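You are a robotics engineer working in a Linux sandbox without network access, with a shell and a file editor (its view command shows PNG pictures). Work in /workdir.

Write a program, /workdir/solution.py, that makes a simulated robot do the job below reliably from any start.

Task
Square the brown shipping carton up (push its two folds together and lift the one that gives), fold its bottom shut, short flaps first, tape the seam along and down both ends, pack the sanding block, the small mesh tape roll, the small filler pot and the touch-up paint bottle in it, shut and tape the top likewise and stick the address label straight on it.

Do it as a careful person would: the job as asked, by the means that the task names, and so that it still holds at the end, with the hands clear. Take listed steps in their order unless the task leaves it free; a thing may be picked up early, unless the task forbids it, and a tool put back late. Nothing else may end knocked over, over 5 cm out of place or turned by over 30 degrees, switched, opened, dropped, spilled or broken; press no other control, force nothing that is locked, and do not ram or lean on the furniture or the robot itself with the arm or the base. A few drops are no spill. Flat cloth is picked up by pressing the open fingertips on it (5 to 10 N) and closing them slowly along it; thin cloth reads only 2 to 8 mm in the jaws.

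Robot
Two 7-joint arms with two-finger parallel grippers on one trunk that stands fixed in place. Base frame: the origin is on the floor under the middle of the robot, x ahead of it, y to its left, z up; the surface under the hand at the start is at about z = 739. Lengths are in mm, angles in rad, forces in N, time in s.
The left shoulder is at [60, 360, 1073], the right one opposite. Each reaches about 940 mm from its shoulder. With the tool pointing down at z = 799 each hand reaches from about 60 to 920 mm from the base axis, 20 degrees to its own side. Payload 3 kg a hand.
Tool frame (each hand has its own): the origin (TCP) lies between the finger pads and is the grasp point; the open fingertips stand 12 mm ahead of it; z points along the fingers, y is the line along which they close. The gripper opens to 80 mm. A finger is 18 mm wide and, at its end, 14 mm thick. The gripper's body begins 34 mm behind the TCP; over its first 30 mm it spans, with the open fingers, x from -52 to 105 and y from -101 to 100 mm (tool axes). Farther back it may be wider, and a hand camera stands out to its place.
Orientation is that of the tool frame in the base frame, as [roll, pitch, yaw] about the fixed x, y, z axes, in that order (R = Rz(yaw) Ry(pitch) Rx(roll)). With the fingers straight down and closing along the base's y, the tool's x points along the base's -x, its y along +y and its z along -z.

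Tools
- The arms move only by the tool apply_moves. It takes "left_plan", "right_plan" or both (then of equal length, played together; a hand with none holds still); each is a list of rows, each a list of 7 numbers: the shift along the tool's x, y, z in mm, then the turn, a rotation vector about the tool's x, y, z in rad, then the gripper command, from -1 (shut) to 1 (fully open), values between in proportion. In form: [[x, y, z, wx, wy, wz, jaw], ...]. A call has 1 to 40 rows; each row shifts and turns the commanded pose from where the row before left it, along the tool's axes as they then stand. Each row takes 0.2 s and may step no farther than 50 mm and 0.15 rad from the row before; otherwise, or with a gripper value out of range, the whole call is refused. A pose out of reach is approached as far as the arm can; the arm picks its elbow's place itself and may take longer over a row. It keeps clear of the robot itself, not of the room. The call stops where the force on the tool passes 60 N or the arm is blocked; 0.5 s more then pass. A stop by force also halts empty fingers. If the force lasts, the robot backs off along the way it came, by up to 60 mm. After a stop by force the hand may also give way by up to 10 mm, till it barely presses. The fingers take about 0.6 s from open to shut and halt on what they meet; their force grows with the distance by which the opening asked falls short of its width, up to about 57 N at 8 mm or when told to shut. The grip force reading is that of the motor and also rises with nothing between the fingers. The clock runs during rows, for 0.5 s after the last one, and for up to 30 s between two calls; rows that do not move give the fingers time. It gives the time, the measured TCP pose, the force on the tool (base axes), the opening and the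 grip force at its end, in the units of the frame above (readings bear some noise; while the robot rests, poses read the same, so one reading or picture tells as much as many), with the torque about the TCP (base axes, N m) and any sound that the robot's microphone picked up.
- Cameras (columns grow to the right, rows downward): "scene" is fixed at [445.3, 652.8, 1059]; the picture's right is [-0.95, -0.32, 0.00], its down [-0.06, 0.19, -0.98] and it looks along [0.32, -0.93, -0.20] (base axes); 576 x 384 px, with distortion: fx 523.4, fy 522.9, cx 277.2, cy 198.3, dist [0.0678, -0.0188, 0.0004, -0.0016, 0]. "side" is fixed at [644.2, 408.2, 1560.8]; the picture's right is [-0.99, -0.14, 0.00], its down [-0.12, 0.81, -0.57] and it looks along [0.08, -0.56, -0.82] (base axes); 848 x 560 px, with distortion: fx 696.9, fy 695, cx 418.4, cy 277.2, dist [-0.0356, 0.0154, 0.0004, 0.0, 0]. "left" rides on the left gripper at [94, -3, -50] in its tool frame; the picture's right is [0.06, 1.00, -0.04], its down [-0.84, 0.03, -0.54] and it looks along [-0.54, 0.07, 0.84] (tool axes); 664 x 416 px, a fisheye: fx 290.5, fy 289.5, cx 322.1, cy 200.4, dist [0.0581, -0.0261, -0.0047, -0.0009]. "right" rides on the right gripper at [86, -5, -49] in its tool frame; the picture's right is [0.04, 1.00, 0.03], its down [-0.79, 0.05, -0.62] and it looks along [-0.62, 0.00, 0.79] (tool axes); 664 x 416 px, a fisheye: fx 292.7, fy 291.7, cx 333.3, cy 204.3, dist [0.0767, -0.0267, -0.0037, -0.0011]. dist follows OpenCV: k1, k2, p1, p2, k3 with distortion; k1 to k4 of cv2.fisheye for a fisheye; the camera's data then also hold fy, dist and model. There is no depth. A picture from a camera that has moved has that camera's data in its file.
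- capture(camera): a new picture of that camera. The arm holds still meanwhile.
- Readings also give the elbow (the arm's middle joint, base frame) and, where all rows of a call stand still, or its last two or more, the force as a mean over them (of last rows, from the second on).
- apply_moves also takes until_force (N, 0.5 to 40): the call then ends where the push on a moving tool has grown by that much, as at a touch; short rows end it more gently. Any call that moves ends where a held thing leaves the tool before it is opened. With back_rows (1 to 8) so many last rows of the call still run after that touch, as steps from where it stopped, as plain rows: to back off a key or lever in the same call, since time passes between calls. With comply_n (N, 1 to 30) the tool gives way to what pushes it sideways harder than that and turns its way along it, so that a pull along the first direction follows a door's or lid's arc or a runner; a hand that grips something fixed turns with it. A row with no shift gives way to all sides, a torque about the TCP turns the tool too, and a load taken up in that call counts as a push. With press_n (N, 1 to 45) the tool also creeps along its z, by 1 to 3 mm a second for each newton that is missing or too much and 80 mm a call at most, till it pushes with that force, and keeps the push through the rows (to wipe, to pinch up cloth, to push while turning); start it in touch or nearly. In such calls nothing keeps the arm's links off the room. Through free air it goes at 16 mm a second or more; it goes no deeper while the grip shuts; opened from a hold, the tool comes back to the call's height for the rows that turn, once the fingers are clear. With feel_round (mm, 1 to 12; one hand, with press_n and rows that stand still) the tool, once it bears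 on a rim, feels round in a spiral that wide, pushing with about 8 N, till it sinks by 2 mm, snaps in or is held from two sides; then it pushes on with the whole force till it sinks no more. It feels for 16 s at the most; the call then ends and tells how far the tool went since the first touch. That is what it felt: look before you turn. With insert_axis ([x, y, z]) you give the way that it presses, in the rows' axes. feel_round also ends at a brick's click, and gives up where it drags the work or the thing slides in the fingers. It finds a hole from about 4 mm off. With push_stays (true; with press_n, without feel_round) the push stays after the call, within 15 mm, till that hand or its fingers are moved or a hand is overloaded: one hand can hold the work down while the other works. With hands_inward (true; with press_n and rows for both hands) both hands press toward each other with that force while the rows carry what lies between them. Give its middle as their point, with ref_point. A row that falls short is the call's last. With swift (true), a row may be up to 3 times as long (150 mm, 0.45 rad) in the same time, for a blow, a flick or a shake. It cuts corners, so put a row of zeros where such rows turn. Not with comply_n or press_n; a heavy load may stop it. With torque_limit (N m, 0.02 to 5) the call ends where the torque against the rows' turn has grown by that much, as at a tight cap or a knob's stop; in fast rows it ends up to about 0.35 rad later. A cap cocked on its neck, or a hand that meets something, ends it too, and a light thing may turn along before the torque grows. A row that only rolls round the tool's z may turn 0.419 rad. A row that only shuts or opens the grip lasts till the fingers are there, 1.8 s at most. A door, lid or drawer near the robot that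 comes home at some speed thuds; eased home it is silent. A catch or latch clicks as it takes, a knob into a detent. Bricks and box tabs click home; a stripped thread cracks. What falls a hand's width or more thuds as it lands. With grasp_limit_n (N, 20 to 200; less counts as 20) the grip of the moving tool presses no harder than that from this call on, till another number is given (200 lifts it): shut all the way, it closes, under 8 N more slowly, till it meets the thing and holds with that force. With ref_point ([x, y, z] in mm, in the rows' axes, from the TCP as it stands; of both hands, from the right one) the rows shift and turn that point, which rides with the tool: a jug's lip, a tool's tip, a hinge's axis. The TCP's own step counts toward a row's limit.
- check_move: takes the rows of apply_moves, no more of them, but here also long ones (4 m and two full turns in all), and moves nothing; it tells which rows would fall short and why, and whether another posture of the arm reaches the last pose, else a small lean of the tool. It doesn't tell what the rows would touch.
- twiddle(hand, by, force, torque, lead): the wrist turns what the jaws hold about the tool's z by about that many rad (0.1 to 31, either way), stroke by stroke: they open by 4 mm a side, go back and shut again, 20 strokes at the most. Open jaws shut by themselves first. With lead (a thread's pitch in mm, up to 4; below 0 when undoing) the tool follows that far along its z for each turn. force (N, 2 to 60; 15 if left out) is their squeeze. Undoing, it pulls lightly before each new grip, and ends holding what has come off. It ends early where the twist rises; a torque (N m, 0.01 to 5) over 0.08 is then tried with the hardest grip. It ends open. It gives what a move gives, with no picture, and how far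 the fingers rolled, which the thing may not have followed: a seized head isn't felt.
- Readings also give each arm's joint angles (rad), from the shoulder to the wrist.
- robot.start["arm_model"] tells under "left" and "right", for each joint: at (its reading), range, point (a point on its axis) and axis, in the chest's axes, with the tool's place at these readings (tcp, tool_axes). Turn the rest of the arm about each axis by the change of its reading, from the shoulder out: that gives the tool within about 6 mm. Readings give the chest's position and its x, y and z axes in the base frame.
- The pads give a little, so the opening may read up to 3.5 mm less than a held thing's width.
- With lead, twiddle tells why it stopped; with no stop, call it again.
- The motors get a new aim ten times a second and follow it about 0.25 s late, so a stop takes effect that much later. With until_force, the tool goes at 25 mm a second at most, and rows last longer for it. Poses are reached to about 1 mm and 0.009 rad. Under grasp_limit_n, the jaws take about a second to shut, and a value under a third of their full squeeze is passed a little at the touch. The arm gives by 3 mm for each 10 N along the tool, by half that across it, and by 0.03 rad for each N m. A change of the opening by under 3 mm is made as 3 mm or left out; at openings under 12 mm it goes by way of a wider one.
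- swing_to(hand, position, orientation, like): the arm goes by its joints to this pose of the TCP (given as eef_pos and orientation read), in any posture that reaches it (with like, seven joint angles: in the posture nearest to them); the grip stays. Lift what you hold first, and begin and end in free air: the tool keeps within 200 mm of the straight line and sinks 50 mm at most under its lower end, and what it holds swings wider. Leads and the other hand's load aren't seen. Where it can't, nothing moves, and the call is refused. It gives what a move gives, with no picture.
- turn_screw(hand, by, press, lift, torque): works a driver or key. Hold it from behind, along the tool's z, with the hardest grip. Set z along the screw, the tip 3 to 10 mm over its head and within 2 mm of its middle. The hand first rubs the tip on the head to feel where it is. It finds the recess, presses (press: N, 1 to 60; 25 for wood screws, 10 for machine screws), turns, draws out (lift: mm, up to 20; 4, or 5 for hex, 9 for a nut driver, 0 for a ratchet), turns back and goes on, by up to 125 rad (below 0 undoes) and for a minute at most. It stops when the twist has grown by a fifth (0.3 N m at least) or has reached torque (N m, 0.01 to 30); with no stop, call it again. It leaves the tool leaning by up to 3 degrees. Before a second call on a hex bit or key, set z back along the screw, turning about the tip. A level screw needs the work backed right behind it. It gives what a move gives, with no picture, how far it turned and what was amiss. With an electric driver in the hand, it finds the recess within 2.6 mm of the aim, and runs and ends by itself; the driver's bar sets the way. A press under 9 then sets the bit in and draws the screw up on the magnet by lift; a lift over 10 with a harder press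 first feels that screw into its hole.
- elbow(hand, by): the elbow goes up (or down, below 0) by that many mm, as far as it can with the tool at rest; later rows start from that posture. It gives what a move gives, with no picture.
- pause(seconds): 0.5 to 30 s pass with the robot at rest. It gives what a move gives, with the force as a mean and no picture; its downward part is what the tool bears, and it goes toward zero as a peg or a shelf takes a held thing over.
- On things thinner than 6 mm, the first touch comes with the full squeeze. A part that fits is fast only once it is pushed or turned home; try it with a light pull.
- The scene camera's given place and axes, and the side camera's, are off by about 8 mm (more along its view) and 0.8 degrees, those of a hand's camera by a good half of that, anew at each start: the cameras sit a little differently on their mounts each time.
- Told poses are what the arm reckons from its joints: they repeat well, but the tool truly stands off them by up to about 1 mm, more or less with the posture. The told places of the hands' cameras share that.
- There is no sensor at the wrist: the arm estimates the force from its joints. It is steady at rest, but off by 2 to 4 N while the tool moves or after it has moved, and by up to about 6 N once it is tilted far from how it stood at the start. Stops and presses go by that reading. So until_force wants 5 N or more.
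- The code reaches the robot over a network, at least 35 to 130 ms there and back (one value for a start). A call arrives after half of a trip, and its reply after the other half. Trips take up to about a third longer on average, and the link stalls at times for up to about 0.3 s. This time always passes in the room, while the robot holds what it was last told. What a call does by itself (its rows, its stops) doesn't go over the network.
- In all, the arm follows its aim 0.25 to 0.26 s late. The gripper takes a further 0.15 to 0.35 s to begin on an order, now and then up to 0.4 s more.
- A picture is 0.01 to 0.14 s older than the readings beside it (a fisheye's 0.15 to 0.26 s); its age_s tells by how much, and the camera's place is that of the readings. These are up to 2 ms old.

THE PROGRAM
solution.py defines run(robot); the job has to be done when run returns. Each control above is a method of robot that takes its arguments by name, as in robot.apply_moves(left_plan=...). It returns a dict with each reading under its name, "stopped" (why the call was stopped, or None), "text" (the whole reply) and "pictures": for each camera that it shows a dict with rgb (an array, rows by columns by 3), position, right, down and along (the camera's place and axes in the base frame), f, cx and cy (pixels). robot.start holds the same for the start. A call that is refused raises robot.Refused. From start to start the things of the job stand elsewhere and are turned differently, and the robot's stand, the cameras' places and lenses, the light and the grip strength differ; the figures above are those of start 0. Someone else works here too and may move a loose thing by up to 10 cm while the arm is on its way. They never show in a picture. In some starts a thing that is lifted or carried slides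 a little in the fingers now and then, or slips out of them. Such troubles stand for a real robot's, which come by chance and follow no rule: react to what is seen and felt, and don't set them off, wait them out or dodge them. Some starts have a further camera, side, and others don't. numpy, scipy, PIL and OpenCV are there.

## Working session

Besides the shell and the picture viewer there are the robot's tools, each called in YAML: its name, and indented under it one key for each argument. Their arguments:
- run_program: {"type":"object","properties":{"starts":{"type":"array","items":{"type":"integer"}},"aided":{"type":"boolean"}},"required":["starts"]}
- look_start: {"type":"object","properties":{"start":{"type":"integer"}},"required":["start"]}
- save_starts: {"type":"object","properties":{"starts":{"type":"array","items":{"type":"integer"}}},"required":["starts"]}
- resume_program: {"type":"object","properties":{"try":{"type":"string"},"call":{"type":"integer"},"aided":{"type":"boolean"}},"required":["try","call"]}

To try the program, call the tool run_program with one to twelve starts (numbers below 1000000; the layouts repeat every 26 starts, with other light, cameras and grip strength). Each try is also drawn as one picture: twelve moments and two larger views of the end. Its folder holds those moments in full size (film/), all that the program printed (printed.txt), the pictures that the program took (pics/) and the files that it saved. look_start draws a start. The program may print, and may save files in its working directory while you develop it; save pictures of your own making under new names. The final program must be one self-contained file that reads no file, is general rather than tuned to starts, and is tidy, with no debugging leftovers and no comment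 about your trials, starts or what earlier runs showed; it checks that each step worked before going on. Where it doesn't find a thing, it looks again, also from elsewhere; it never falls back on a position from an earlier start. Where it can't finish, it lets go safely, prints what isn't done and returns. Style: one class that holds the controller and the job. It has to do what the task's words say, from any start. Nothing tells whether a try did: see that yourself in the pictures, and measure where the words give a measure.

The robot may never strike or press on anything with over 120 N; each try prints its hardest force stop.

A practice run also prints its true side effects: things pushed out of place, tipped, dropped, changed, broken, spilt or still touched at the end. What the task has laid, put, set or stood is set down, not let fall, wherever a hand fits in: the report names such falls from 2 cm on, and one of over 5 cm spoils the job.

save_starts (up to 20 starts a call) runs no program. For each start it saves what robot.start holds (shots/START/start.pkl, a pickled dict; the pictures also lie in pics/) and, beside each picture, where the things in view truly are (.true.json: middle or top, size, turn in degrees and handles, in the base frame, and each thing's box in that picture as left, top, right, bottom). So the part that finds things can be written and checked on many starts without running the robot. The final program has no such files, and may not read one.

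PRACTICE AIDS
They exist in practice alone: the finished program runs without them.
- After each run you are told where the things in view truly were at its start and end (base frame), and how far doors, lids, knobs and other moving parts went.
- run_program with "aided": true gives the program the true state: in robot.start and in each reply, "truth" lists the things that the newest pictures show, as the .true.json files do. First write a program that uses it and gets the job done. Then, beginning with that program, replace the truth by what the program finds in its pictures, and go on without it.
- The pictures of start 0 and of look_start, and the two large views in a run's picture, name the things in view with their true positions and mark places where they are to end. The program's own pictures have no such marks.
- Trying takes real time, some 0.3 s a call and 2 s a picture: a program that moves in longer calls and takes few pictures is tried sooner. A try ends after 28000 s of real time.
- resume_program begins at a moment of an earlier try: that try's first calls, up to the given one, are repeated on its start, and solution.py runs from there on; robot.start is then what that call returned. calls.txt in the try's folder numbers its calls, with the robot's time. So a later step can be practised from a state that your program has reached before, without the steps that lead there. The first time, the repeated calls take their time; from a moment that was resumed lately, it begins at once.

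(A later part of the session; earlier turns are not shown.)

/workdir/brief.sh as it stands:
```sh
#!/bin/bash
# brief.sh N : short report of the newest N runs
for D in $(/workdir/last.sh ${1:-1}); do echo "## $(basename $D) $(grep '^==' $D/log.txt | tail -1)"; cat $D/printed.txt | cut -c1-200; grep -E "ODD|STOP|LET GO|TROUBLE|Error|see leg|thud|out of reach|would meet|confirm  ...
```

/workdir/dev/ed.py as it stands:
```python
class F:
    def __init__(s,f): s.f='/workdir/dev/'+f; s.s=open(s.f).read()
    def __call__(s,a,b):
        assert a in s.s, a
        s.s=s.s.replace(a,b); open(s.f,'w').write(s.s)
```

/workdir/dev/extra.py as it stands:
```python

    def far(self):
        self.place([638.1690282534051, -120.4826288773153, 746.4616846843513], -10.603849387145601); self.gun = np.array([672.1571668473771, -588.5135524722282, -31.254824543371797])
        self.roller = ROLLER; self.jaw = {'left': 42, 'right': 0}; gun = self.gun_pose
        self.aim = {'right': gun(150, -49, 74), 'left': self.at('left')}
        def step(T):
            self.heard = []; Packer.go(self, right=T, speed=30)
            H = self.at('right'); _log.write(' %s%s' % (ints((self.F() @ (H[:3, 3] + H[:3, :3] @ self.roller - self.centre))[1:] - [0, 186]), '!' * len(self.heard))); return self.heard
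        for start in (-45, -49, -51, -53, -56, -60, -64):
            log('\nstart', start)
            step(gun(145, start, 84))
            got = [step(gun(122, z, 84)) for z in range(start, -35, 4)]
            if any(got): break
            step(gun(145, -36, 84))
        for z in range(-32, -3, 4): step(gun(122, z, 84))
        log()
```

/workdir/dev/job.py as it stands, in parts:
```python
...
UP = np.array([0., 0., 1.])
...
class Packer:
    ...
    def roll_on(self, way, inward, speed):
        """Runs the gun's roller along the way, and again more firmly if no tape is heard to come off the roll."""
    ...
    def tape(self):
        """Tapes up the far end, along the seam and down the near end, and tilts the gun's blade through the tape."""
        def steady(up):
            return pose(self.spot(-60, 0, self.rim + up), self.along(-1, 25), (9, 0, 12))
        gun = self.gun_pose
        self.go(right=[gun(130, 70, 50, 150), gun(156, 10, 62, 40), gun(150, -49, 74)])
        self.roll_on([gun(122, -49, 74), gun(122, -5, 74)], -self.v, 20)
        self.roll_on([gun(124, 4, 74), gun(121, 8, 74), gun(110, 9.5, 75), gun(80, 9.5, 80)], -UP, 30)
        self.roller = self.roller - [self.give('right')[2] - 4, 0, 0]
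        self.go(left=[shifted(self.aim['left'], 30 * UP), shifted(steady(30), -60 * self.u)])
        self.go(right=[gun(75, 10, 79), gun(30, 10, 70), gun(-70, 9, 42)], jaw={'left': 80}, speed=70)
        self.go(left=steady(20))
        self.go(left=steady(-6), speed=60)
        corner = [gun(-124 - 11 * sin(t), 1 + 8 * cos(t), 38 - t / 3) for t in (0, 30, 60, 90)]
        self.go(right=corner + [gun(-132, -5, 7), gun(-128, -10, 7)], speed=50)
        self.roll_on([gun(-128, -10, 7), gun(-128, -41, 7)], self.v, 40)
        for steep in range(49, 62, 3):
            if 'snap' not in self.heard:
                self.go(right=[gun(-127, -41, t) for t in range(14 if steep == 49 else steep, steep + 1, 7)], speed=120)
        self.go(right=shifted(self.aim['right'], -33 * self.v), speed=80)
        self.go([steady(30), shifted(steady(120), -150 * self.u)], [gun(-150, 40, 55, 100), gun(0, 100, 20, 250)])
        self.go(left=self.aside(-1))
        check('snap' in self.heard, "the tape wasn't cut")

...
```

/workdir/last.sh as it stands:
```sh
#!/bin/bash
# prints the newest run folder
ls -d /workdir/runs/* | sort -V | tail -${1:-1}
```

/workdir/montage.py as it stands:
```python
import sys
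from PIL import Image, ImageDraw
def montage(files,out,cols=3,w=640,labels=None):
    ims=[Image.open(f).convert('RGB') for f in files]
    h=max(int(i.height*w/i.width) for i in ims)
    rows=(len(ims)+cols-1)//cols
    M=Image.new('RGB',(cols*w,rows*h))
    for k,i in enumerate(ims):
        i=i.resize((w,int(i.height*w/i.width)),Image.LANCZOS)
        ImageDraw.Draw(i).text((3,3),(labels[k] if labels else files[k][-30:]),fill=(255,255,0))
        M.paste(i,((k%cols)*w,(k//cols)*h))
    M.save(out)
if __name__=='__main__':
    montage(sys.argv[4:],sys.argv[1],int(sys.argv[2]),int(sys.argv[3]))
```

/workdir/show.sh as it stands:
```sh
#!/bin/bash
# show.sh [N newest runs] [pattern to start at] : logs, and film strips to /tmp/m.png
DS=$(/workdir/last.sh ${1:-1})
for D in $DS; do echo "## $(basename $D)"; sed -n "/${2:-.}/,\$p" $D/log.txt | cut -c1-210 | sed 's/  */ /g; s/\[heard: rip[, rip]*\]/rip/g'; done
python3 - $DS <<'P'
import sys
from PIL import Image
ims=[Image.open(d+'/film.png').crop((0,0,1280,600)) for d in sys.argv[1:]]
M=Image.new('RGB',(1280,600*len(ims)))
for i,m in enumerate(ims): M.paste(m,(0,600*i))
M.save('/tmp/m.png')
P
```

```bash
cd /workdir/dev && : > extra.py && python3 - <<'E'
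from ed import F
rep=F('job.py')
rep('''gun(156, 10, 62, 40), gun(150, -49, 74)])
        self.roll_on([gun(122, -49, 74), gun(122, -5, 74)], -self.v, 20)
        self.roll_on([gun(124, 4, 74), gun(121, 8, 74), gun(110, 9.5, 75), gun(80, 9.5, 80)], -UP, 30)''','''gun(156, 10, 68, 40), gun(150, -46, 84)])
        self.roll_on([gun(123, -46, 84), gun(123, -5, 84)], -self.v, 20)
        self.roll_on([gun(124, 4, 84), gun(121, 8, 84), gun(110, 9.5, 83), gun(80, 9.5, 80)], -UP, 30)''')
E
cd ..; ./mk.py - take_folds label
```

```text
(no output)
```

run_program:
  starts: [12,27,33,31]
  aided: true

```text
start 12: the program ran to its end; ended at 252 s after 133 calls; force stops 0; side effects: none; picture: runs/070_start12/film.png
truly, at the start (base frame, mm): brown shipping carton middle [686.0, 55.0, 745.0], turned -87.0 degrees; sanding block middle [857.0, 401.0, 762.0], turned 63.0 degrees; brown shipping carton inside top [642.0, 53.0, 832.0], turned -87.0 degrees; small mesh tape roll middle [887.0, 317.0, 772.0], turned 113.0 degrees; small filler pot middle [729.0, 311.0, 774.0], turned 29.0 degrees; touch-up paint bottle middle [705.0, 420.0, 779.0], turned -174.0 degrees; address label middle [929.0, -190.0, 818.0], turned -92.0 degrees; brown shipping carton back bottom flap middle [601.0, -119.0, 755.0], turned to 0.0 degrees (shut 90.0, open 0.0); brown shipping carton right bottom flap middle [607.0, -154.0, 748.0], turned to -0.0 degrees (shut 90.0, open 0.0); brown shipping carton back wall middle [695.0, -115.0, 755.0], turned to 178.0 degrees (shut 90.0, open 0.0); brown shipping carton right wall middle [697.0, -150.0, 748.0], turned to 2.0 degrees (shut 90.0, open 0.0); brown shipping carton front bottom flap middle [593.0, 50.0, 745.0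], turned to 0.0 degrees (shut 90.0, open 0.0); brown shipping carton left bottom flap middle [595.0, 86.0, 752.0], turned to 0.0 degrees (shut 90.0, open 0.0); brown shipping carton left wall middle [685.0, 90.0, 752.0], turned to 2.0 degrees (shut 90.0, open 0.0); brown shipping carton back top flap middle [789.0, -110.0, 755.0], turned to 0.0 degrees (shut 90.0, open 0.0); brown shipping carton right top flap middle [787.0, -145.0, 748.0], turned to -0.0 degrees (shut 90.0, open 0.0)
truly, at the end (base frame, mm): brown shipping carton middle [641.0, -6.0, 880.0], turned 165.0 degrees; sanding block middle [857.0, 401.0, 762.0], turned 63.0 degrees; brown shipping carton inside top [619.0, -90.0, 924.0], turned 165.0 degrees; small mesh tape roll middle [887.0, 317.0, 772.0], turned 113.0 degrees; small filler pot middle [729.0, 311.0, 774.0], turned 29.0 degrees; touch-up paint bottle middle [705.0, 420.0, 779.0], turned -174.0 degrees; address label middle [929.0, -190.0, 818.0], turned -92.0 degrees; brown shipping carton back bottom flap middle [599.0, -139.0, 956.0], turned to 53.0 degrees (shut 90.0, open 0.0); brown shipping carton front bottom flap middle [633.0, -39.0, 956.0], turned to 52.9 degrees (shut 90.0, open 0.0); brown shipping carton left bottom flap middle [692.0, -108.0, 927.0], turned to 88.9 degrees (shut 90.0, open 0.0); brown shipping carton right bottom flap middle [540.0, -70.0, 927.0], turned to 88.9 degrees (shut 90.0, open 0.0); brown shipping carton left wall middle [734.0, -121.0, 880.0], turned to 87.7 degrees (shut 90.0, open 0.0); brown shipping carton back wall middle [590.0, -172.0, 880.0], turned to 92.3 degrees (shut 90.0, open 0.0); brown shipping carton right wall middle [498.0, -58.0, 880.0], turned to 87.7 degrees (shut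 90.0, open 0.0); brown shipping carton left top flap middle [734.0, -121.0, 790.0], turned to 0.1 degrees (shut 90.0, open 0.0); brown shipping carton back top flap middle [591.0, -172.0, 786.0], turned to 0.8 degrees (shut 90.0, open 0.0)
truly, parts that move: brown shipping carton back bottom flap turns from 90 (shut) to 0 (open) degrees: 0 at the start, -0.1 to 90.3 on the way, 53 at the end; brown shipping carton right bottom flap turns from 90 (shut) to 0 (open) degrees: -0 at the start, -0 to 92.5 on the way, 88.9 at the end; brown shipping carton back wall turns from 90 (shut) to 0 (open) degrees: 178 at the start, 89.1 to 178 on the way, 92.3 at the end; brown shipping carton right wall turns from 90 (shut) to 0 (open) degrees: 2 at the start, 2 to 90.9 on the way, 87.7 at the end; brown shipping carton front bottom flap turns from 90 (shut) to 0 (open) degrees: 0 at the start, -3.9 to 90.3 on the way, 52.9 at the end; brown shipping carton left bottom flap turns from 90 (shut) to 0 (open) degrees: 0 at the start, 0 to 96.1 on the way, 88.9 at the end; brown shipping carton left wall turns from 90 (shut) to 0 (open) degrees: 2 at the start, 2 to 90.9 on the way, 87.7 at the end; brown shipping carton back top flap turns from 90 (shut) to 0 (open) degrees: 0 at the start, -0.1 to 2.6 on the way, 0.8 at the end
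Trying again: the tape doesn't stick.
Trying again: the tape gun was not found.
Trying again: the tape gun was not found.
Trying again: the tape gun was not found.
CRASH seal

start 27: the program ran to its end; ended at 625 s after 320 calls; force stops 0; side effects: none; picture: runs/070_start27/film.png
truly, at the start (base frame, mm): brown shipping carton middle [629.0, -192.0, 736.0], turned -102.0 degrees; sanding block middle [679.0, 27.0, 753.0], turned 90.0 degrees; brown shipping carton inside top [586.0, -183.0, 822.0], turned -102.0 degrees; small mesh tape roll middle [676.0, 120.0, 764.0], turned 81.0 degrees; small filler pot middle [846.0, 81.0, 768.0], turned 75.0 degrees; touch-up paint bottle middle [813.0, 13.0, 774.0], turned -70.0 degrees; address label middle [820.0, -469.0, 809.0], turned -102.0 degrees; brown shipping carton back bottom flap middle [503.0, -339.0, 745.0], turned to 0.0 degrees (shut 90.0, open 0.0); brown shipping carton right bottom flap middle [499.0, -374.0, 739.0], turned to -0.0 degrees (shut 90.0, open 0.0); brown shipping carton back wall middle [594.0, -359.0, 745.0], turned to 178.0 degrees (shut 90.0, open 0.0); touch-up goods board middle [759.0, 66.0, 740.0], turned -95.0 degrees; brown shipping carton front bottom flap middle [538.0, -173.0, 736.0], turned to 0.0 degrees (shut 90.0, open 0.0); brown shipping carton left bottom flap middle [549.0, -139.0, 743.0], turned to 0.0 degrees (shut 90.0, open 0.0); brown shipping carton back top flap middle [686.0, -378.0, 745.0], turned to 0.0 degrees (shut 90.0, open 0.0); brown shipping carton left wall middle [637.0, -158.0, 743.0], turned to 2.0 degrees (shut 90.0, open 0.0); brown shipping carton front top flap middle [721.0, -212.0, 736.0], turned to 0.0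 degrees (shut 90.0, open 0.0)
truly, at the end (base frame, mm): brown shipping carton middle [615.0, -85.0, 786.0], turned -10.0 degrees; sanding block middle [609.0, -136.0, 809.0], turned 170.0 degrees; brown shipping carton inside top [600.0, -171.0, 742.0], turned -10.0 degrees; small mesh tape roll middle [547.0, -196.0, 765.0], turned 41.0 degrees; small filler pot middle [611.0, -141.0, 765.0], turned -154.0 degrees; touch-up paint bottle middle [618.0, -203.0, 773.0], turned -99.0 degrees; address label middle [586.0, -211.0, 839.0], turned -101.0 degrees; brown shipping carton back top flap middle [597.0, -215.0, 837.0], turned to 90.0 degrees (shut 90.0, open 0.0); brown shipping carton left top flap middle [525.0, -156.0, 833.0], turned to 89.7 degrees (shut 90.0, open 0.0); brown shipping carton front top flap middle [607.0, -128.0, 837.0], turned to 90.0 degrees (shut 90.0, open 0.0); brown shipping carton back wall middle [589.0, -257.0, 786.0], turned to 91.7 degrees (shut 90.0, open 0.0); brown shipping carton left wall middle [482.0, -150.0, 786.0], turned to 88.3 degrees (shut 90.0, open 0.0); brown shipping carton left bottom flap middle [525.0, -156.0, 739.0], turned to 89.7 degrees (shut 90.0, open 0.0); brown shipping carton back bottom flap middle [597.0, -215.0, 736.0], turned to 90.0 degrees (shut 90.0, open 0.0); brown shipping carton front bottom flap middle [607.0, -128.0, 736.0], turned to 90.0 degrees (shut 90.0, open 0.0); brown shipping carton right wall middle [722.0, -193.0, 786.0], turned to 88.3 degrees (shut 90.0, open 0.0)
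truly, parts that move: brown shipping carton back bottom flap turns from 90 (shut) to 0 (open) degrees: 0 at the start, -2.3 to 90.3 on the way, 90 at the end; brown shipping carton right bottom flap turns from 90 (shut) to 0 (open) degrees: -0 at the start, -0 to 92.6 on the way, 89.7 at the end; brown shipping carton back wall turns from 90 (shut) to 0 (open) degrees: 178 at the start, 89.1 to 178 on the way, 91.7 at the end; brown shipping carton front bottom flap turns from 90 (shut) to 0 (open) degrees: 0 at the start, -4 to 90.3 on the way, 90 at the end; brown shipping carton left bottom flap turns from 90 (shut) to 0 (open) degrees: 0 at the start, 0 to 95.4 on the way, 89.7 at the end; brown shipping carton back top flap turns from 90 (shut) to 0 (open) degrees: 0 at the start, -0.4 to 90.3 on the way, 90 at the end; brown shipping carton left wall turns from 90 (shut) to 0 (open) degrees: 2 at the start, 2 to 90.9 on the way, 88.3 at the end; brown shipping carton front top flap turns from 90 (shut) to 0 (open) degrees: 0 at the start, 0 to 90.3 on the way, 90 at the end
The label sits 6 mm from the middle of the flap, turned by 0.8 degrees.

start 33: the program ran to its end; ended at 273 s after 144 calls; force stops 0; side effects: none; picture: runs/070_start33/film.png
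truly, at the start (base frame, mm): brown shipping carton middle [716.0, -37.0, 740.0], turned -80.0 degrees; sanding block middle [647.0, 234.0, 759.0], turned 127.0 degrees; brown shipping carton inside top [672.0, -44.0, 827.0], turned -80.0 degrees; small mesh tape roll middle [752.0, 323.0, 768.0], turned -20.0 degrees; small filler pot middle [765.0, 240.0, 773.0], turned 167.0 degrees; touch-up paint bottle middle [612.0, 323.0, 774.0], turned 98.0 degrees; address label middle [955.0, -223.0, 814.0], turned -77.0 degrees; touch-up goods board middle [690.0, 279.0, 745.0], turned -84.0 degrees; brown shipping carton back bottom flap middle [652.0, -220.0, 750.0], turned to 0.0 degrees (shut 90.0, open 0.0); brown shipping carton right bottom flap middle [662.0, -254.0, 743.0], turned to -0.0 degrees (shut 90.0, open 0.0); brown shipping carton front bottom flap middle [623.0, -53.0, 740.0], turned to 0.0 degrees (shut 90.0, open 0.0); brown shipping carton left bottom flap middle [621.0, -17.0, 747.0], turned to 0.0 degrees (shut 90.0, open 0.0); brown shipping carton back wall middle [745.0, -204.0, 750.0], turned to 178.0 degrees (shut 90.0, open 0.0); brown shipping carton left wall middle [710.0, -2.0, 747.0], turned to 2.0 degrees (shut 90.0, open 0.0); brown shipping carton right wall middle [751.0, -239.0, 743.0], turned to 2.0 degrees (shut 90.0, open 0.0)
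truly, at the end (base frame, mm): brown shipping carton middle [615.0, -13.0, 875.0], turned 164.0 degrees; sanding block middle [647.0, 234.0, 759.0], turned 127.0 degrees; small mesh tape roll middle [752.0, 323.0, 768.0], turned -20.0 degrees; small filler pot middle [765.0, 240.0, 773.0], turned 167.0 degrees; touch-up paint bottle middle [612.0, 323.0, 774.0], turned 98.0 degrees; address label middle [955.0, -223.0, 814.0], turned -77.0 degrees; brown shipping carton front bottom flap middle [606.0, -46.0, 952.0], turned to 52.7 degrees (shut 90.0, open 0.0); brown shipping carton back bottom flap middle [572.0, -146.0, 952.0], turned to 52.8 degrees (shut 90.0, open 0.0); brown shipping carton left bottom flap middle [665.0, -116.0, 923.0], turned to 88.8 degrees (shut 90.0, open 0.0); brown shipping carton left wall middle [707.0, -129.0, 875.0], turned to 88.1 degrees (shut 90.0, open 0.0); brown shipping carton right bottom flap middle [513.0, -76.0, 923.0], turned to 88.8 degrees (shut 90.0, open 0.0); brown shipping carton back wall middle [563.0, -179.0, 875.0], turned to 91.9 degrees (shut 90.0, open 0.0); brown shipping carton right wall middle [472.0, -63.0, 875.0], turned to 88.1 degrees (shut 90.0, open 0.0); brown shipping carton left top flap middle [706.0, -129.0, 785.0], turned to 0.1 degrees (shut 90.0, open 0.0); brown shipping carton front top flap middle [615.0, -13.0, 781.0], turned to 0.1 degrees (shut 90.0, open 0.0); brown shipping carton back top flap middle [563.0, -178.0, 781.0], turned to 0.8 degrees (shut 90.0, open 0.0)
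truly, parts that move: brown shipping carton back bottom flap turns from 90 (shut) to 0 (open) degrees: 0 at the start, -0.2 to 90.3 on the way, 52.8 at the end; brown shipping carton right bottom flap turns from 90 (shut) to 0 (open) degrees: -0 at the start, -0 to 92.4 on the way, 88.8 at the end; brown shipping carton front bottom flap turns from 90 (shut) to 0 (open) degrees: 0 at the start, -4.2 to 90.3 on the way, 52.7 at the end; brown shipping carton left bottom flap turns from 90 (shut) to 0 (open) degrees: 0 at the start, 0 to 95.2 on the way, 88.8 at the end; brown shipping carton back wall turns from 90 (shut) to 0 (open) degrees: 178 at the start, 89.7 to 178 on the way, 91.9 at the end; brown shipping carton left wall turns from 90 (shut) to 0 (open) degrees: 2 at the start, 2 to 90.3 on the way, 88.1 at the end; brown shipping carton right wall turns from 90 (shut) to 0 (open) degrees: 2 at the start, 2 to 90.3 on the way, 88.1 at the end; brown shipping carton left top flap turns from 90 (shut) to 0 (open) degrees: 0 at the start, 0 to 0.1 on the way, 0.1 at the end
Trying again: stopped in row 6 (right hand): the held thing left the tool; the commanded pose is now the measured one.
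Trying again: the tape doesn't stick.
Trying again: the tape gun was not found.
Trying again: the tape gun was not found.
CRASH seal

start 31: the program ran to its end; ended at 534 s after 282 calls; force stops 0; side effects: none; picture: runs/070_start31/film.png
truly, at the start (base frame, mm): brown shipping carton middle [705.0, -73.0, 735.0], turned -106.0 degrees; sanding block middle [775.0, 178.0, 751.0], turned 25.0 degrees; brown shipping carton inside top [662.0, -61.0, 822.0], turned -106.0 degrees; small mesh tape roll middle [689.0, 154.0, 762.0], turned 74.0 degrees; small filler pot middle [708.0, 302.0, 765.0], turned 78.0 degrees; touch-up paint bottle middle [796.0, 314.0, 769.0], turned 76.0 degrees; address label middle [890.0, -291.0, 808.0], turned -89.0 degrees; brown shipping carton back bottom flap middle [567.0, -210.0, 745.0], turned to 0.0 degrees (shut 90.0, open 0.0); brown shipping carton back wall middle [657.0, -236.0, 745.0], turned to 178.0 degrees (shut 90.0, open 0.0); brown shipping carton right bottom flap middle [561.0, -245.0, 738.0], turned to -0.0 degrees (shut 90.0, open 0.0); brown shipping carton back top flap middle [747.0, -263.0, 745.0], turned to 0.0 degrees (shut 90.0, open 0.0); brown shipping carton front bottom flap middle [615.0, -47.0, 735.0], turned to 0.0 degrees (shut 90.0, open 0.0); brown shipping carton left bottom flap middle [629.0, -14.0, 742.0], turned to 0.0 degrees (shut 90.0, open 0.0); brown shipping carton left wall middle [715.0, -40.0, 742.0], turned to 2.0 degrees (shut 90.0, open 0.0); brown shipping carton front top flap middle [795.0, -100.0, 735.0], turned to 0.0 degrees (shut 90.0, open 0.0); brown shipping carton left top flap middle [801.0, -65.0, 742.0], turned to 0.0 degrees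 (shut 90.0, open 0.0)
truly, at the end (base frame, mm): brown shipping carton middle [670.0, -40.0, 870.0], turned 173.0 degrees; sanding block middle [775.0, 178.0, 751.0], turned 25.0 degrees; brown shipping carton inside top [660.0, -126.0, 914.0], turned 173.0 degrees; small mesh tape roll middle [689.0, 154.0, 762.0], turned 74.0 degrees; small filler pot middle [708.0, 302.0, 765.0], turned 78.0 degrees; touch-up paint bottle middle [796.0, 314.0, 769.0], turned 76.0 degrees; address label middle [890.0, -291.0, 808.0], turned -89.0 degrees; brown shipping carton back bottom flap middle [651.0, -169.0, 920.0], turned to 90.2 degrees (shut 90.0, open 0.0); brown shipping carton back wall middle [645.0, -211.0, 870.0], turned to 91.4 degrees (shut 90.0, open 0.0); brown shipping carton left bottom flap middle [736.0, -134.0, 916.0], turned to 90.0 degrees (shut 90.0, open 0.0); brown shipping carton right bottom flap middle [580.0, -117.0, 916.0], turned to 90.0 degrees (shut 90.0, open 0.0); brown shipping carton front bottom flap middle [665.0, -82.0, 920.0], turned to 90.3 degrees (shut 90.0, open 0.0); brown shipping carton left wall middle [779.0, -140.0, 870.0], turned to 88.6 degrees (shut 90.0, open 0.0); brown shipping carton right wall middle [537.0, -111.0, 870.0], turned to 88.6 degrees (shut 90.0, open 0.0); brown shipping carton back top flap middle [645.0, -211.0, 776.0], turned to 0.8 degrees (shut 90.0, open 0.0); red tape gun middle [715.0, -455.0, 762.0], turned -30.0 degrees
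truly, parts that move: brown shipping carton back bottom flap turns from 90 (shut) to 0 (open) degrees: 0 at the start, 0 to 90.3 on the way, 90.2 at the end; brown shipping carton back wall turns from 90 (shut) to 0 (open) degrees: 178 at the start, 89.7 to 178 on the way, 91.4 at the end; brown shipping carton right bottom flap turns from 90 (shut) to 0 (open) degrees: -0 at the start, -0 to 92.4 on the way, 90 at the end; brown shipping carton back top flap turns from 90 (shut) to 0 (open) degrees: 0 at the start, 0 to 4.5 on the way, 0.8 at the end; brown shipping carton front bottom flap turns from 90 (shut) to 0 (open) degrees: 0 at the start, -4 to 90.3 on the way, 90.3 at the end; brown shipping carton left bottom flap turns from 90 (shut) to 0 (open) degrees: 0 at the start, 0 to 94.9 on the way, 90 at the end; brown shipping carton left wall turns from 90 (shut) to 0 (open) degrees: 2 at the start, 2 to 90.3 on the way, 88.6 at the end; brown shipping carton front top flap turns from 90 (shut) to 0 (open) degrees: 0 at the start, -0.4 to 3.8 on the way, 1.6 at the end
Trying again: some of the tape is missing.
Trying again: some of the tape is missing.
Trying again: some of the tape is missing.
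Trying again: some of the tape is missing.
CRASH seal
```

```bash
cd /workdir; ./brief.sh 4
```

```text
## 070_start12 == seal t=143
Trying again: the tape doesn't stick.
Trying again: the tape gun was not found.
Trying again: the tape gun was not found.
Trying again: the tape gun was not found.
CRASH seal
 ODD confirm flat carton [ 5.1 -1.4 -0.8] q0.74 
 right hand out of reach, approached as far as the arm can: row 4 (row 4: the arm is stretched; short by 6.0 mm and 0.052 rad) right joints allow a turn about the tool's z of: [2.618, -3.142] gri
 right hand out of reach, approached as far as the arm can: row 1 (row 1: the arm is stretched; short by 17.0 mm and 0.122 rad) right joints allow a turn about the tool's z of: [2.618, -3.142] 
LET GO the tape doesn't stick
 right hand out of reach, approached as far as the arm can: row 8 (row 8: the arm is stretched; short by 5.0 mm and 0.035 rad) right joints allow a turn about the tool's z of: [1.047, -4.712] 
115 return_gun:811 L 0,1,1 R -1,1,-2 | c=-11,-40,137 y-3 th88 [heard: thud]
 ODD find tape gun [-126.6 -11.6 5.3] q0.06 s0.01
LET GO the tape gun was not found
 ODD find tape gun [-89.9 132.5 -84.2] q0.15 s0.01
LET GO the tape gun was not found
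 ODD find tape gun [-256. 42.5 -77. ] q0.13 s0.01
LET GO the tape gun was not found
 raise RuntimeError(complaint)
RuntimeError: the tape gun was not found
 if self.setbacks > 3: raise KeyError('too many setbacks')
KeyError: 'too many setbacks'
## 070_start27 == label t=564
The label sits 6 mm from the middle of the flap, turned by 0.8 degrees.
 left hand out of reach, approached as far as the arm can: row 5 (row 5: the arm would meet the other arm; short by 13.0 mm and 0.07 rad) left joints allow a turn about the tool's z of: [0.0, -1.
 see leg -124 [0.7 0.7 0.6]
 see leg 124 [0.9 0.9 0.9]
 ODD tape -124 -14 0.36
 see leg -124 [0.4 0.3 0.3]
 see leg 124 [1.1 1. 1. ]
 see confirm label [-1.6 0.7 0.6] q1.26 
 see confirm label [ 0.4 0.4 -0. ] q1.50 
## 070_start31 == seal t=144
Trying again: some of the tape is missing.
Trying again: some of the tape is missing.
Trying again: some of the tape is missing.
Trying again: some of the tape is missing.
CRASH seal
 ODD tape -124 -14 0.54
 see leg -124 [0.5 0.6 0.5]
 see leg 124 [1. 1. 1.]
 ODD tape 30 2 -0.36
LET GO some of the tape is missing
 ODD tape -124 -14 0.53
 see leg -124 [0.5 0.5 0.5]
 see leg 124 [0.9 1. 0.9]
 ODD tape 30 2 -0.36
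LET GO some of the tape is missing
 ODD tape -124 -14 0.46
 see leg -124 [0.5 0.4 0.4]
 see leg 124 [0.9 1. 1. ]
 ODD tape 30 2 -0.36
LET GO some of the tape is missing
 ODD tape -124 -14 0.43
 see leg -124 [0.4 0.4 0.4]
 see leg 124 [0.9 0.9 0.9]
 ODD tape 30 2 -0.36
LET GO some of the tape is missing
 raise RuntimeError(complaint)
RuntimeError: some of the tape is missing
 if self.setbacks > 3: raise KeyError('too many setbacks')
KeyError: 'too many setbacks'
## 070_start33 == seal t=147
Trying again: stopped in row 6 (right hand): the held thing left the tool; the commanded pose is now the measured one.
Trying again: the tape doesn't stick.
Trying again: the tape gun was not found.
Trying again: the tape gun was not found.
CRASH seal
88 STOP fetch_gun:804 L 1,-1,-2 R -2,0,-1 | c=1,-3,136 y0 th88 gun -44,12,47 roller 167,302,38 6 (right hand): the held thing left the tool; the commanded 
LET GO stopped in row 6 (right hand): the held thing left the tool; the commanded pose is now the measured one
 right hand out of reach, approached as far as the arm can: row 3 (row 3: the arm is stretched; short by 10.0 mm and 0.087 rad) right joints allow a turn about the tool's z of: [3.142, -2.618] gr
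 right hand out of reach, approached as far as the arm can: row 1 (row 1: the arm is stretched; short by 15.0 mm and 0.14 rad) right joints allow a turn about the tool's z of: [3.142, -2.618] 
LET GO the tape doesn't stick
 right hand out of reach, approached as far as the arm can: row 6 (row 6: the arm is stretched; short by 6.0 mm and 0.052 rad) right joints allow a turn about the tool's z of: [0.873, -4.712] 
133 return_gun:811 L 2,-1,-1 R 1,-1,0 | c=7,-118,136 y0 th88 [heard: thud]
 right hand out of reach, approached as far as the arm can: row 2 (row 2: the arm is stretched; short by 11.0 mm and 0.07 rad) right joints allow a turn about the tool's z of: [1.571, -4.189] 
 ODD find tape gun [-217.9 -55.1 88.8] q0.09 s0.01
LET GO the tape gun was not found
 ODD find tape gun [ 58. -19.8 -82. ] q0.21 s0.02
LET GO the tape gun was not found
 raise RuntimeError(complaint)
RuntimeError: the tape gun was not found
 if self.setbacks > 3: raise KeyError('too many setbacks')
KeyError: 'too many setbacks'
```

```bash
cd /workdir && sed -n '/^10[0-9] tape/,/^118/p' runs/070_start12/log.txt | cut -c1-230 | sed 's/  */ /g' | grep -v "^ right joints" | head -24; echo; sed -n '/^8[3-9] /p;/^9[0-3] /p;/^12[89] /p;/^13[0-4] /p' runs/070_start33/log.txt | cut -c1-200 | sed 's/  */ /g'; ls runs/070_start12/film; python3 montage.py /tmp/m.png 3 520 runs/070_start12/film/{09,10,11}* runs/070_start33/film/{09,10,11}*
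```

```text
101 tape:843 L 0,1,14 R 1,-1,-4 | c=-1,-5,137 y0 th88 gun -33,17,0 roller 205,277,148 MISS right 285,-21,-82 2.19 q [-0.1 1.1 0.3 0.5 -0.3 2.1 -0.5]
 right hand out of reach, approached as far as the arm can: row 1 (row 1: the arm is stretched; short by 17.0 mm and 0.122 rad) right joints allow a turn about the tool's z of: [2.618, -3.142] 
104 roll_on:833 L 1,2,14 R 0,1,-8 | c=0,-5,137 y0 th88 gun -33,17,0 roller 215,103,88 MISS right 216,-134,-122 1.16 q [-0.3 0.6 0.2 1.5 0.6 1.9 0.1]
105 roll_on:831 L 0,0,14 R 1,-1,-7 | c=-1,-5,137 y0 th88 gun -33,18,-5 roller 1,146,140 
106 roll_on:833 L 0,0,14 R 0,4,-8 | c=-1,-5,137 y0 th88 gun -32,18,-6 roller 2,126,181 
107 roll_on:831 L 0,0,14 R -1,1,-5 | c=-1,-5,137 y0 th88 gun -33,18,-6 roller 1,146,140 
108 roll_on:833 L 0,-1,15 R 0,4,-7 | c=-1,-6,137 y0 th88 gun -33,18,-5 roller 2,122,181 
LET GO the tape doesn't stick
109 let_go:275 L 0,1,6 R 0,3,-7 | c=2,-9,137 y0 th88 b:90,90,86,86 gun -33,18,-6 roller 1,119,181 
110 let_go:276 L 0,1,1 R -1,1,-7 | c=1,-18,137 y-2 th88 b:89,89,53,53 gun -34,18,-5 roller 1,117,180 MISS left 0,2,-14 0.01 q [ 0.4 0.5 0.4 1.5 -0.2 0.8 -0.1]
 left joints allow a turn about the tool's z of: [3.84, -2.443] 
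111 let_go:276 L 0,1,0 R 1,0,-8 | c=1,-18,137 y-2 th88 gun -34,17,-5 roller 1,118,220 
112 return_gun:809 L 0,1,0 R 0,1,-5 | c=1,-18,137 y-2 th88 MISS right -209,-28,285 1.87 q [-0.2 1.2 0.3 0.4 1. 2. 1. ]
 right hand out of reach, approached as far as the arm can: row 8 (row 8: the arm is stretched; short by 5.0 mm and 0.035 rad) right joints allow a turn about the tool's z of: [1.047, -4.712] 
114 return_gun:810 L 0,1,1 R 0,1,-5 | c=1,-18,137 y-2 th88 MISS right -223,-84,294 1.61 q [-0.2 0.9 0.4 1. 0.7 1.8 0.6]
115 return_gun:811 L 0,1,1 R -1,1,-2 | c=-11,-40,137 y-3 th88 [heard: thud]
116 return_gun:812 L -1,1,0 R 1,-1,-1 | c=-11,-40,137 y-3 th88 
117 fetch_gun:795 L 1,0,-1 R 2,-1,0 | c=-11,-40,137 y-3 th88 
 ODD find tape gun [-126.6 -11.6 5.3] q0.06 s0.01
LET GO the tape gun was not found
120 let_go:275 L 1,1,-1 R 2,-1,0 | c=-11,-40,137 y-3 th88 
121 let_go:276 L 0,0,0 R 1,-1,0 | c=-11,-40,137 y-3 th88 
122 let_go:275 L 0,0,0 R 1,-1,0 | c=-11,-40,137 y-3 th88 
123 let_go:276 L 0,0,0 R 2,-2,-2 | c=-11,-40,137 y-3 th88 

83 fetch_gun:799 L 1,-1,-1 R -2,1,0 | c=1,-3,136 y0 th88 
84 fetch_gun:800 L 1,-1,-2 R -2,1,0 | c=1,-3,136 y0 th88 
85 fetch_gun:801 L 1,-1,-2 R -2,1,2 | c=1,-3,136 y0 th88 gripr 22/58 
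88 STOP fetch_gun:804 L 1,-1,-2 R -2,0,-1 | c=1,-3,136 y0 th88 gun -44,12,47 roller 167,302,38 6 (right hand): the held thing left the tool; the commanded 
89 let_go:275 L 1,-1,-2 R -2,0,-1 | c=1,-3,136 y0 th88 gun -44,12,47 roller 166,302,37 
90 let_go:276 L 2,1,-1 R -2,0,-1 | c=1,-3,136 y0 th88 gun -44,12,47 roller 167,302,37 
91 let_go:275 L 2,1,-2 R -2,0,-1 | c=1,-3,136 y0 th88 gun -44,12,47 roller 166,302,38 
92 let_go:276 L 2,1,-1 R -4,1,0 | c=1,-3,136 y0 th88 gun -112,11,281 roller 166,302,281 
93 fetch_gun:795 L 2,2,0 R -3,0,2 | c=1,-3,136 y0 th88 
128 let_go:276 L 1,1,-2 R 3,1,-4 | c=5,-56,136 y-2 th88 b:89,89,53,53 gun -33,18,1 roller 1,116,179 MISS left 0,-1,-15 0.01 q [ 0.5 0.5 0.2 1.5 -0. 0.7 -0.2]
129 let_go:276 L 1,1,-2 R 2,1,-5 | c=5,-56,136 y-2 th88 gun -32,17,1 roller 0,115,220 
130 return_gun:809 L 3,1,-1 R 2,1,-6 | c=5,-56,136 y-2 th88 MISS right -262,-47,305 2.40 q [-0.2 1.3 0.2 0.4 1.2 1.8 1.1]
132 return_gun:810 L 1,0,-1 R 1,1,-5 | c=5,-56,136 y-2 th88 MISS right -285,-152,329 1.81 q [-0.1 0.9 0.2 0.9 0.9 1.9 0.5]
133 return_gun:811 L 2,-1,-1 R 1,-1,0 | c=7,-118,136 y0 th88 [heard: thud]
134 return_gun:812 L 2,1,-2 R 0,0,0 | c=7,-118,136 y0 th88 MISS right -251,-135,69 1.60 q [-0.1 1.1 0.2 0.4 0.8 2.1 0.4]
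00_0s.png
01_28s.png
02_39s.png
03_62s.png
04_82s.png
05_95s.png
06_115s.png
07_133s.png
08_162s.png
09_193s.png
10_215s.png
11_252s.png
```

View /tmp/m.png

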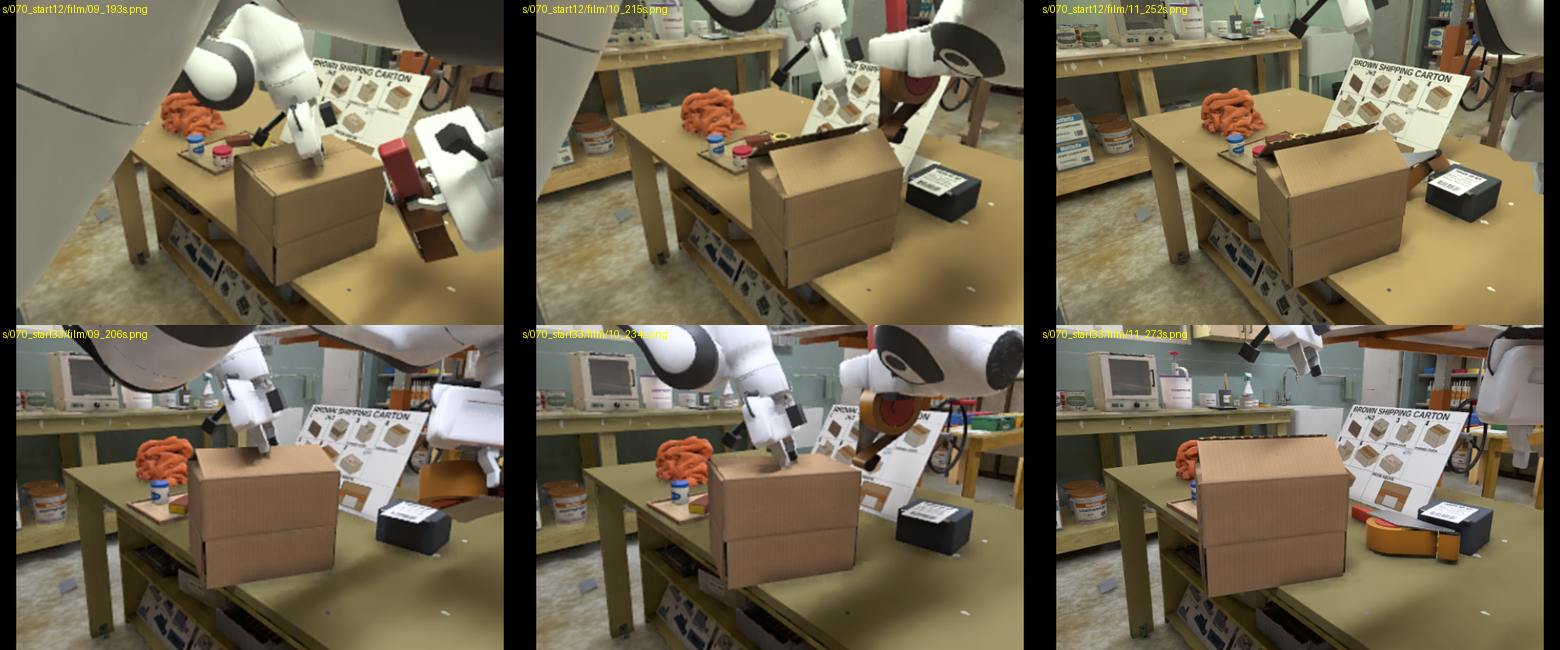

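```bash
cd /workdir && sed -n '/== seal/,/^101/p' runs/070_start12/log.txt | cut -c1-250 | sed 's/  */ /g' | grep -v "shut:82"; grep -A1 "fetch_gun:80[45]" runs/067_start12/log.txt runs/070_start33/log.txt -h | cut -c1-250;  grep "^124\|^125" -A1 runs/070_start33/log.txt | head -3| cut -c1-250; grep -B2 "other arm" runs/070_start27/log.txt | cut -c1-200; grep -B1 -A8 "ODD confirm flat" runs/070_start12/log.txt | cut -c1-120; cat dev/kin.py | head -70
```

```text
== seal t=143
75 fetch_gun:795 L 1,0,1 R 1,0,1 | c=1,-3,137 y0 th88 
 see find tape gun [ 2.4 -0.7 1. ] q0.87 s0.24
78 fetch_gun:797 L 1,0,1 R 0,-2,0 | c=1,-3,137 y0 th88 
 see confirm tape gun [ 1.1 -1.2 1. ] q0.67 
81 fetch_gun:799 L 1,0,1 R 1,0,-2 | c=1,-3,137 y0 th88 
82 fetch_gun:800 L 1,0,1 R 1,-1,0 | c=1,-3,137 y0 th88 
83 fetch_gun:801 L 1,0,1 R 1,-2,1 | c=1,-3,137 y0 th88 gripr 21/22 
 see confirm tape gun's handle [-3.2 -5.7 -3.1 -5.9] q0.66 
86 fetch_gun:804 L 1,1,2 R 1,0,-4 | c=1,-3,137 y0 th88 gun -34,17,-1 roller 198,290,110 gripr 21/23 
87 fetch_gun:805 L 1,-2,2 R 1,1,-6 | c=1,-3,137 y0 th88 gun -33,17,0 roller 205,278,144 MISS right 67,127,-195 1.89 q [-0.1 1.2 0.3 0.5 -0.3 2.1 -0.5]
 right hand out of reach, approached as far as the arm can: row 4 (row 4: the arm is stretched; short by 6.0 mm and 0.052 rad) right joints allow a turn about the tool's z of: [2.618, -3.142] gripr 21/22 
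88 shut:818 L 0,0,2 R 1,1,-4 | c=1,-3,137 y0 th88 gun -33,17,0 roller 203,278,146 
 see carton c=-3,-1,137 y0 th88 gun -33,17,0 roller 197,282,146 q0.87
 see confirm tape gun's handle [-2.8 -5. -2.4 -5.5] q0.78 
 see carton c=-1,-5,137 y0 th88 gun -33,17,0 roller 204,277,145 q1.07
101 tape:843 L 0,1,14 R 1,-1,-4 | c=-1,-5,137 y0 th88 gun -33,17,0 roller 205,277,148 MISS right 285,-21,-82 2.19 q [-0.1 1.1 0.3 0.5 -0.3 2.1 -0.5]
87 fetch_gun:805 L 1,0,1 R 1,0,-5 | c=0,-3,137 y0 th88 gun -33,17,1 roller 201,296,112  gripr 21/23  
88 fetch_gun:806 L 1,-1,1 R 0,0,-7 | c=0,-3,137 y0 th88 gun -33,17,0 roller 220,120,280  gripr 21/23  
--
88 STOP fetch_gun:804 L 1,-1,-2 R -2,0,-1 | c=1,-3,136 y0 th88 gun -44,12,47 roller 167,302,38  6 (right hand): the held thing left the tool; the commanded  
LET GO stopped in row 6 (right hand): the held thing left the tool; the commanded pose is now the measured one
--
104 fetch_gun:804 L 2,2,-1 R -4,-1,-3 | c=1,-3,136 y0 th88 gun -33,17,0 roller 186,298,112  gripr 22/57  
105 fetch_gun:805 L 2,2,-1 R -2,-2,-3 | c=1,-3,136 y0 th88 gun -33,17,1 roller 182,295,134  MISS right 96,192,-210 2.36 q [ 0.   1.2 -0.2  0.5 -0.2  1.8 -1.1]
      right hand out of reach, approached as far as the arm can: row 3 (row 3: the arm is stretched; short by 10.0 mm and 0.087 rad) right joints allow a turn about the tool's z of: [3.142, -2.618] gripr 22/57  
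124 roll_on:833 L 0,0,14 R 3,3,-5 | c=1,-55,136 y0 th89 gun -32,18,0 roller 1,120,180   
125 roll_on:831 L 0,-1,14 R 2,1,-3 | c=1,-55,136 y0 th89 gun -32,17,0 roller 0,146,139   
126 roll_on:833 L 0,0,14 R 3,2,-4 | c=2,-54,136 y0 th89 gun -32,17,0 roller 1,115,180   
67 fold_short:754 L 0,2,1 R 0,0,3 | c=-1,1,136 y-1 th88 b:92,93,-2,0   
68 fold_short:755 L -1,0,-1 R 1,0,4 | c=-1,2,136 y-1 th88  MISS left 190,39,-110 1.92 q [ 0.6  0.2  0.2  2.1 -0.2  0.4 -0.9]
      left hand out of reach, approached as far as the arm can: row 5 (row 5: the arm would meet the other arm; short by 13.0 mm and 0.07 rad) left joints allow a turn about the tool's z of: [0.0, -1.
17 take_folds:636 L 0,1,1 R 0,-1,0 | c=0,-1,7 y0 tilt0 th2   
  ODD confirm flat carton [ 5.1 -1.4 -0.8] q0.74 
21 take_folds:638 L 1,1,2 R 0,-1,0 | c=0,-1,7 y0 tilt0 th2   
22 touch:351 L 1,2,2 R 0,-1,0 | c=0,-1,7 y0 tilt0 th2  5 (left hand): the force on the tool changed by as much as w 
23 touch:353 L 0,1,2 R 0,-1,0 | c=0,-1,7 y0 tilt0 th2   
  see touch left -0.1 err -0.2
24 touch:351 L 0,1,2 R 2,-2,1 | c=0,-1,7 y0 tilt0 th2  5 (right hand): the force on the tool changed by as much as  
25 touch:353 L 0,2,2 R 1,-2,-1 | c=0,-1,7 y0 tilt0 th2   
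  see touch right -0.2 err -0.3
== square t=37
import numpy as np, pickle
from scipy.spatial.transform import Rotation as Rot
np.set_printoptions(precision=2, suppress=True, linewidth=200)
UP = np.array([0., 0., 1.])
def unit(v):
    v = np.asarray(v, float); return v / np.linalg.norm(v)
def rot(axis, deg): return Rot.from_rotvec(unit(axis) * np.radians(deg)).as_matrix()
def pose(p, R):
    T = np.eye(4); T[:3, :3] = R; T[:3, 3] = p; return T
def axes(z, x):
    z = unit(z); x = np.asarray(x, float); x = unit(x - z * (x @ z)); return np.column_stack([x, np.cross(z, x), z])
def between(A, B, s):
    w = Rot.from_matrix(A[:3, :3].T @ B[:3, :3]).as_rotvec()
    return pose(A[:3, 3] * (1 - s) + B[:3, 3] * s, A[:3, :3] @ Rot.from_rotvec(w * s).as_matrix())
S = pickle.load(open('/workdir/shots/0/start.pkl', 'rb'))
class Arm:
    def __init__(self, h):
        m = S['arm_model'][h]; c = np.array([0, 0, 1073.])
        self.q0 = np.array(m['at']); self.lim = np.array(m['range']); self.p = np.array(m['point']) + c
        self.a = np.array([unit(a) for a in m['axis']])
        self.T0 = pose(np.array(m['tcp']) + c, Rot.from_matrix(np.array(m['tool_axes']).T).as_matrix())
        self.K = [np.array([[0, -a[2], a[1]], [a[2], 0, -a[0]], [-a[1], a[0], 0]]) for a in self.a]
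        self.K2 = [k @ k for k in self.K]
    def fk(self, q):
        R = np.eye(3); t = np.zeros(3); P = np.zeros((7, 3)); A = np.zeros((7, 3)); I = np.eye(3)
        for i in range(7):
            P[i] = R @ self.p[i] + t; A[i] = R @ self.a[i]; d = q[i] - self.q0[i]
            R = R @ (I + np.sin(d) * self.K[i] + (1 - np.cos(d)) * self.K2[i]); t = P[i] - R @ self.p[i]
        return pose(t, R) @ self.T0, P, A
    def ik(self, T, q, n=30, null=.05):
        q = np.array(q, float); mid = self.lim.mean(1); half = (self.lim[:, 1] - self.lim[:, 0]) / 2
        for it in range(n):
            C, P, A = self.fk(q)
            e = np.r_[(T[:3, 3] - C[:3, 3]) / 300, Rot.from_matrix(T[:3, :3] @ C[:3, :3].T).as_rotvec()]
            J = np.r_[np.cross(A, C[:3, 3] - P).T / 300, A.T]
            Ji = J.T @ np.linalg.inv(J @ J.T + 2e-3 * np.eye(6))
            g = -((q - mid) / half) ** 7 * 3; g[2] -= .15 * q[2]
            dq = Ji @ e + (np.eye(7) - Ji @ J) @ g * null * (it < n - 5)
            q = np.clip(q + dq * min(1, .3 / (abs(dq).max() + 1e-9)), self.lim[:, 0], self.lim[:, 1]); q[3] = max(q[3], .5)
        C, P, A = self.fk(q)
        return q, np.linalg.norm(T[:3, 3] - C[:3, 3]) + 300 * Rot.from_matrix(T[:3, :3] @ C[:3, :3].T).magnitude()
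    def follow(self, Ts, q=None, step=6):
        q = self.q0 if q is None else q; out = []
        for T in Ts:
            C = self.fk(q)[0]; worst = 0
            for k in range(1, step + 1):
                q, e = self.ik(between(C, T, k / step), q, 12); worst = max(worst, e)
            out.append((q, e, worst))
        return out
ARM = {h: Arm(h) for h in ('left', 'right')}
```

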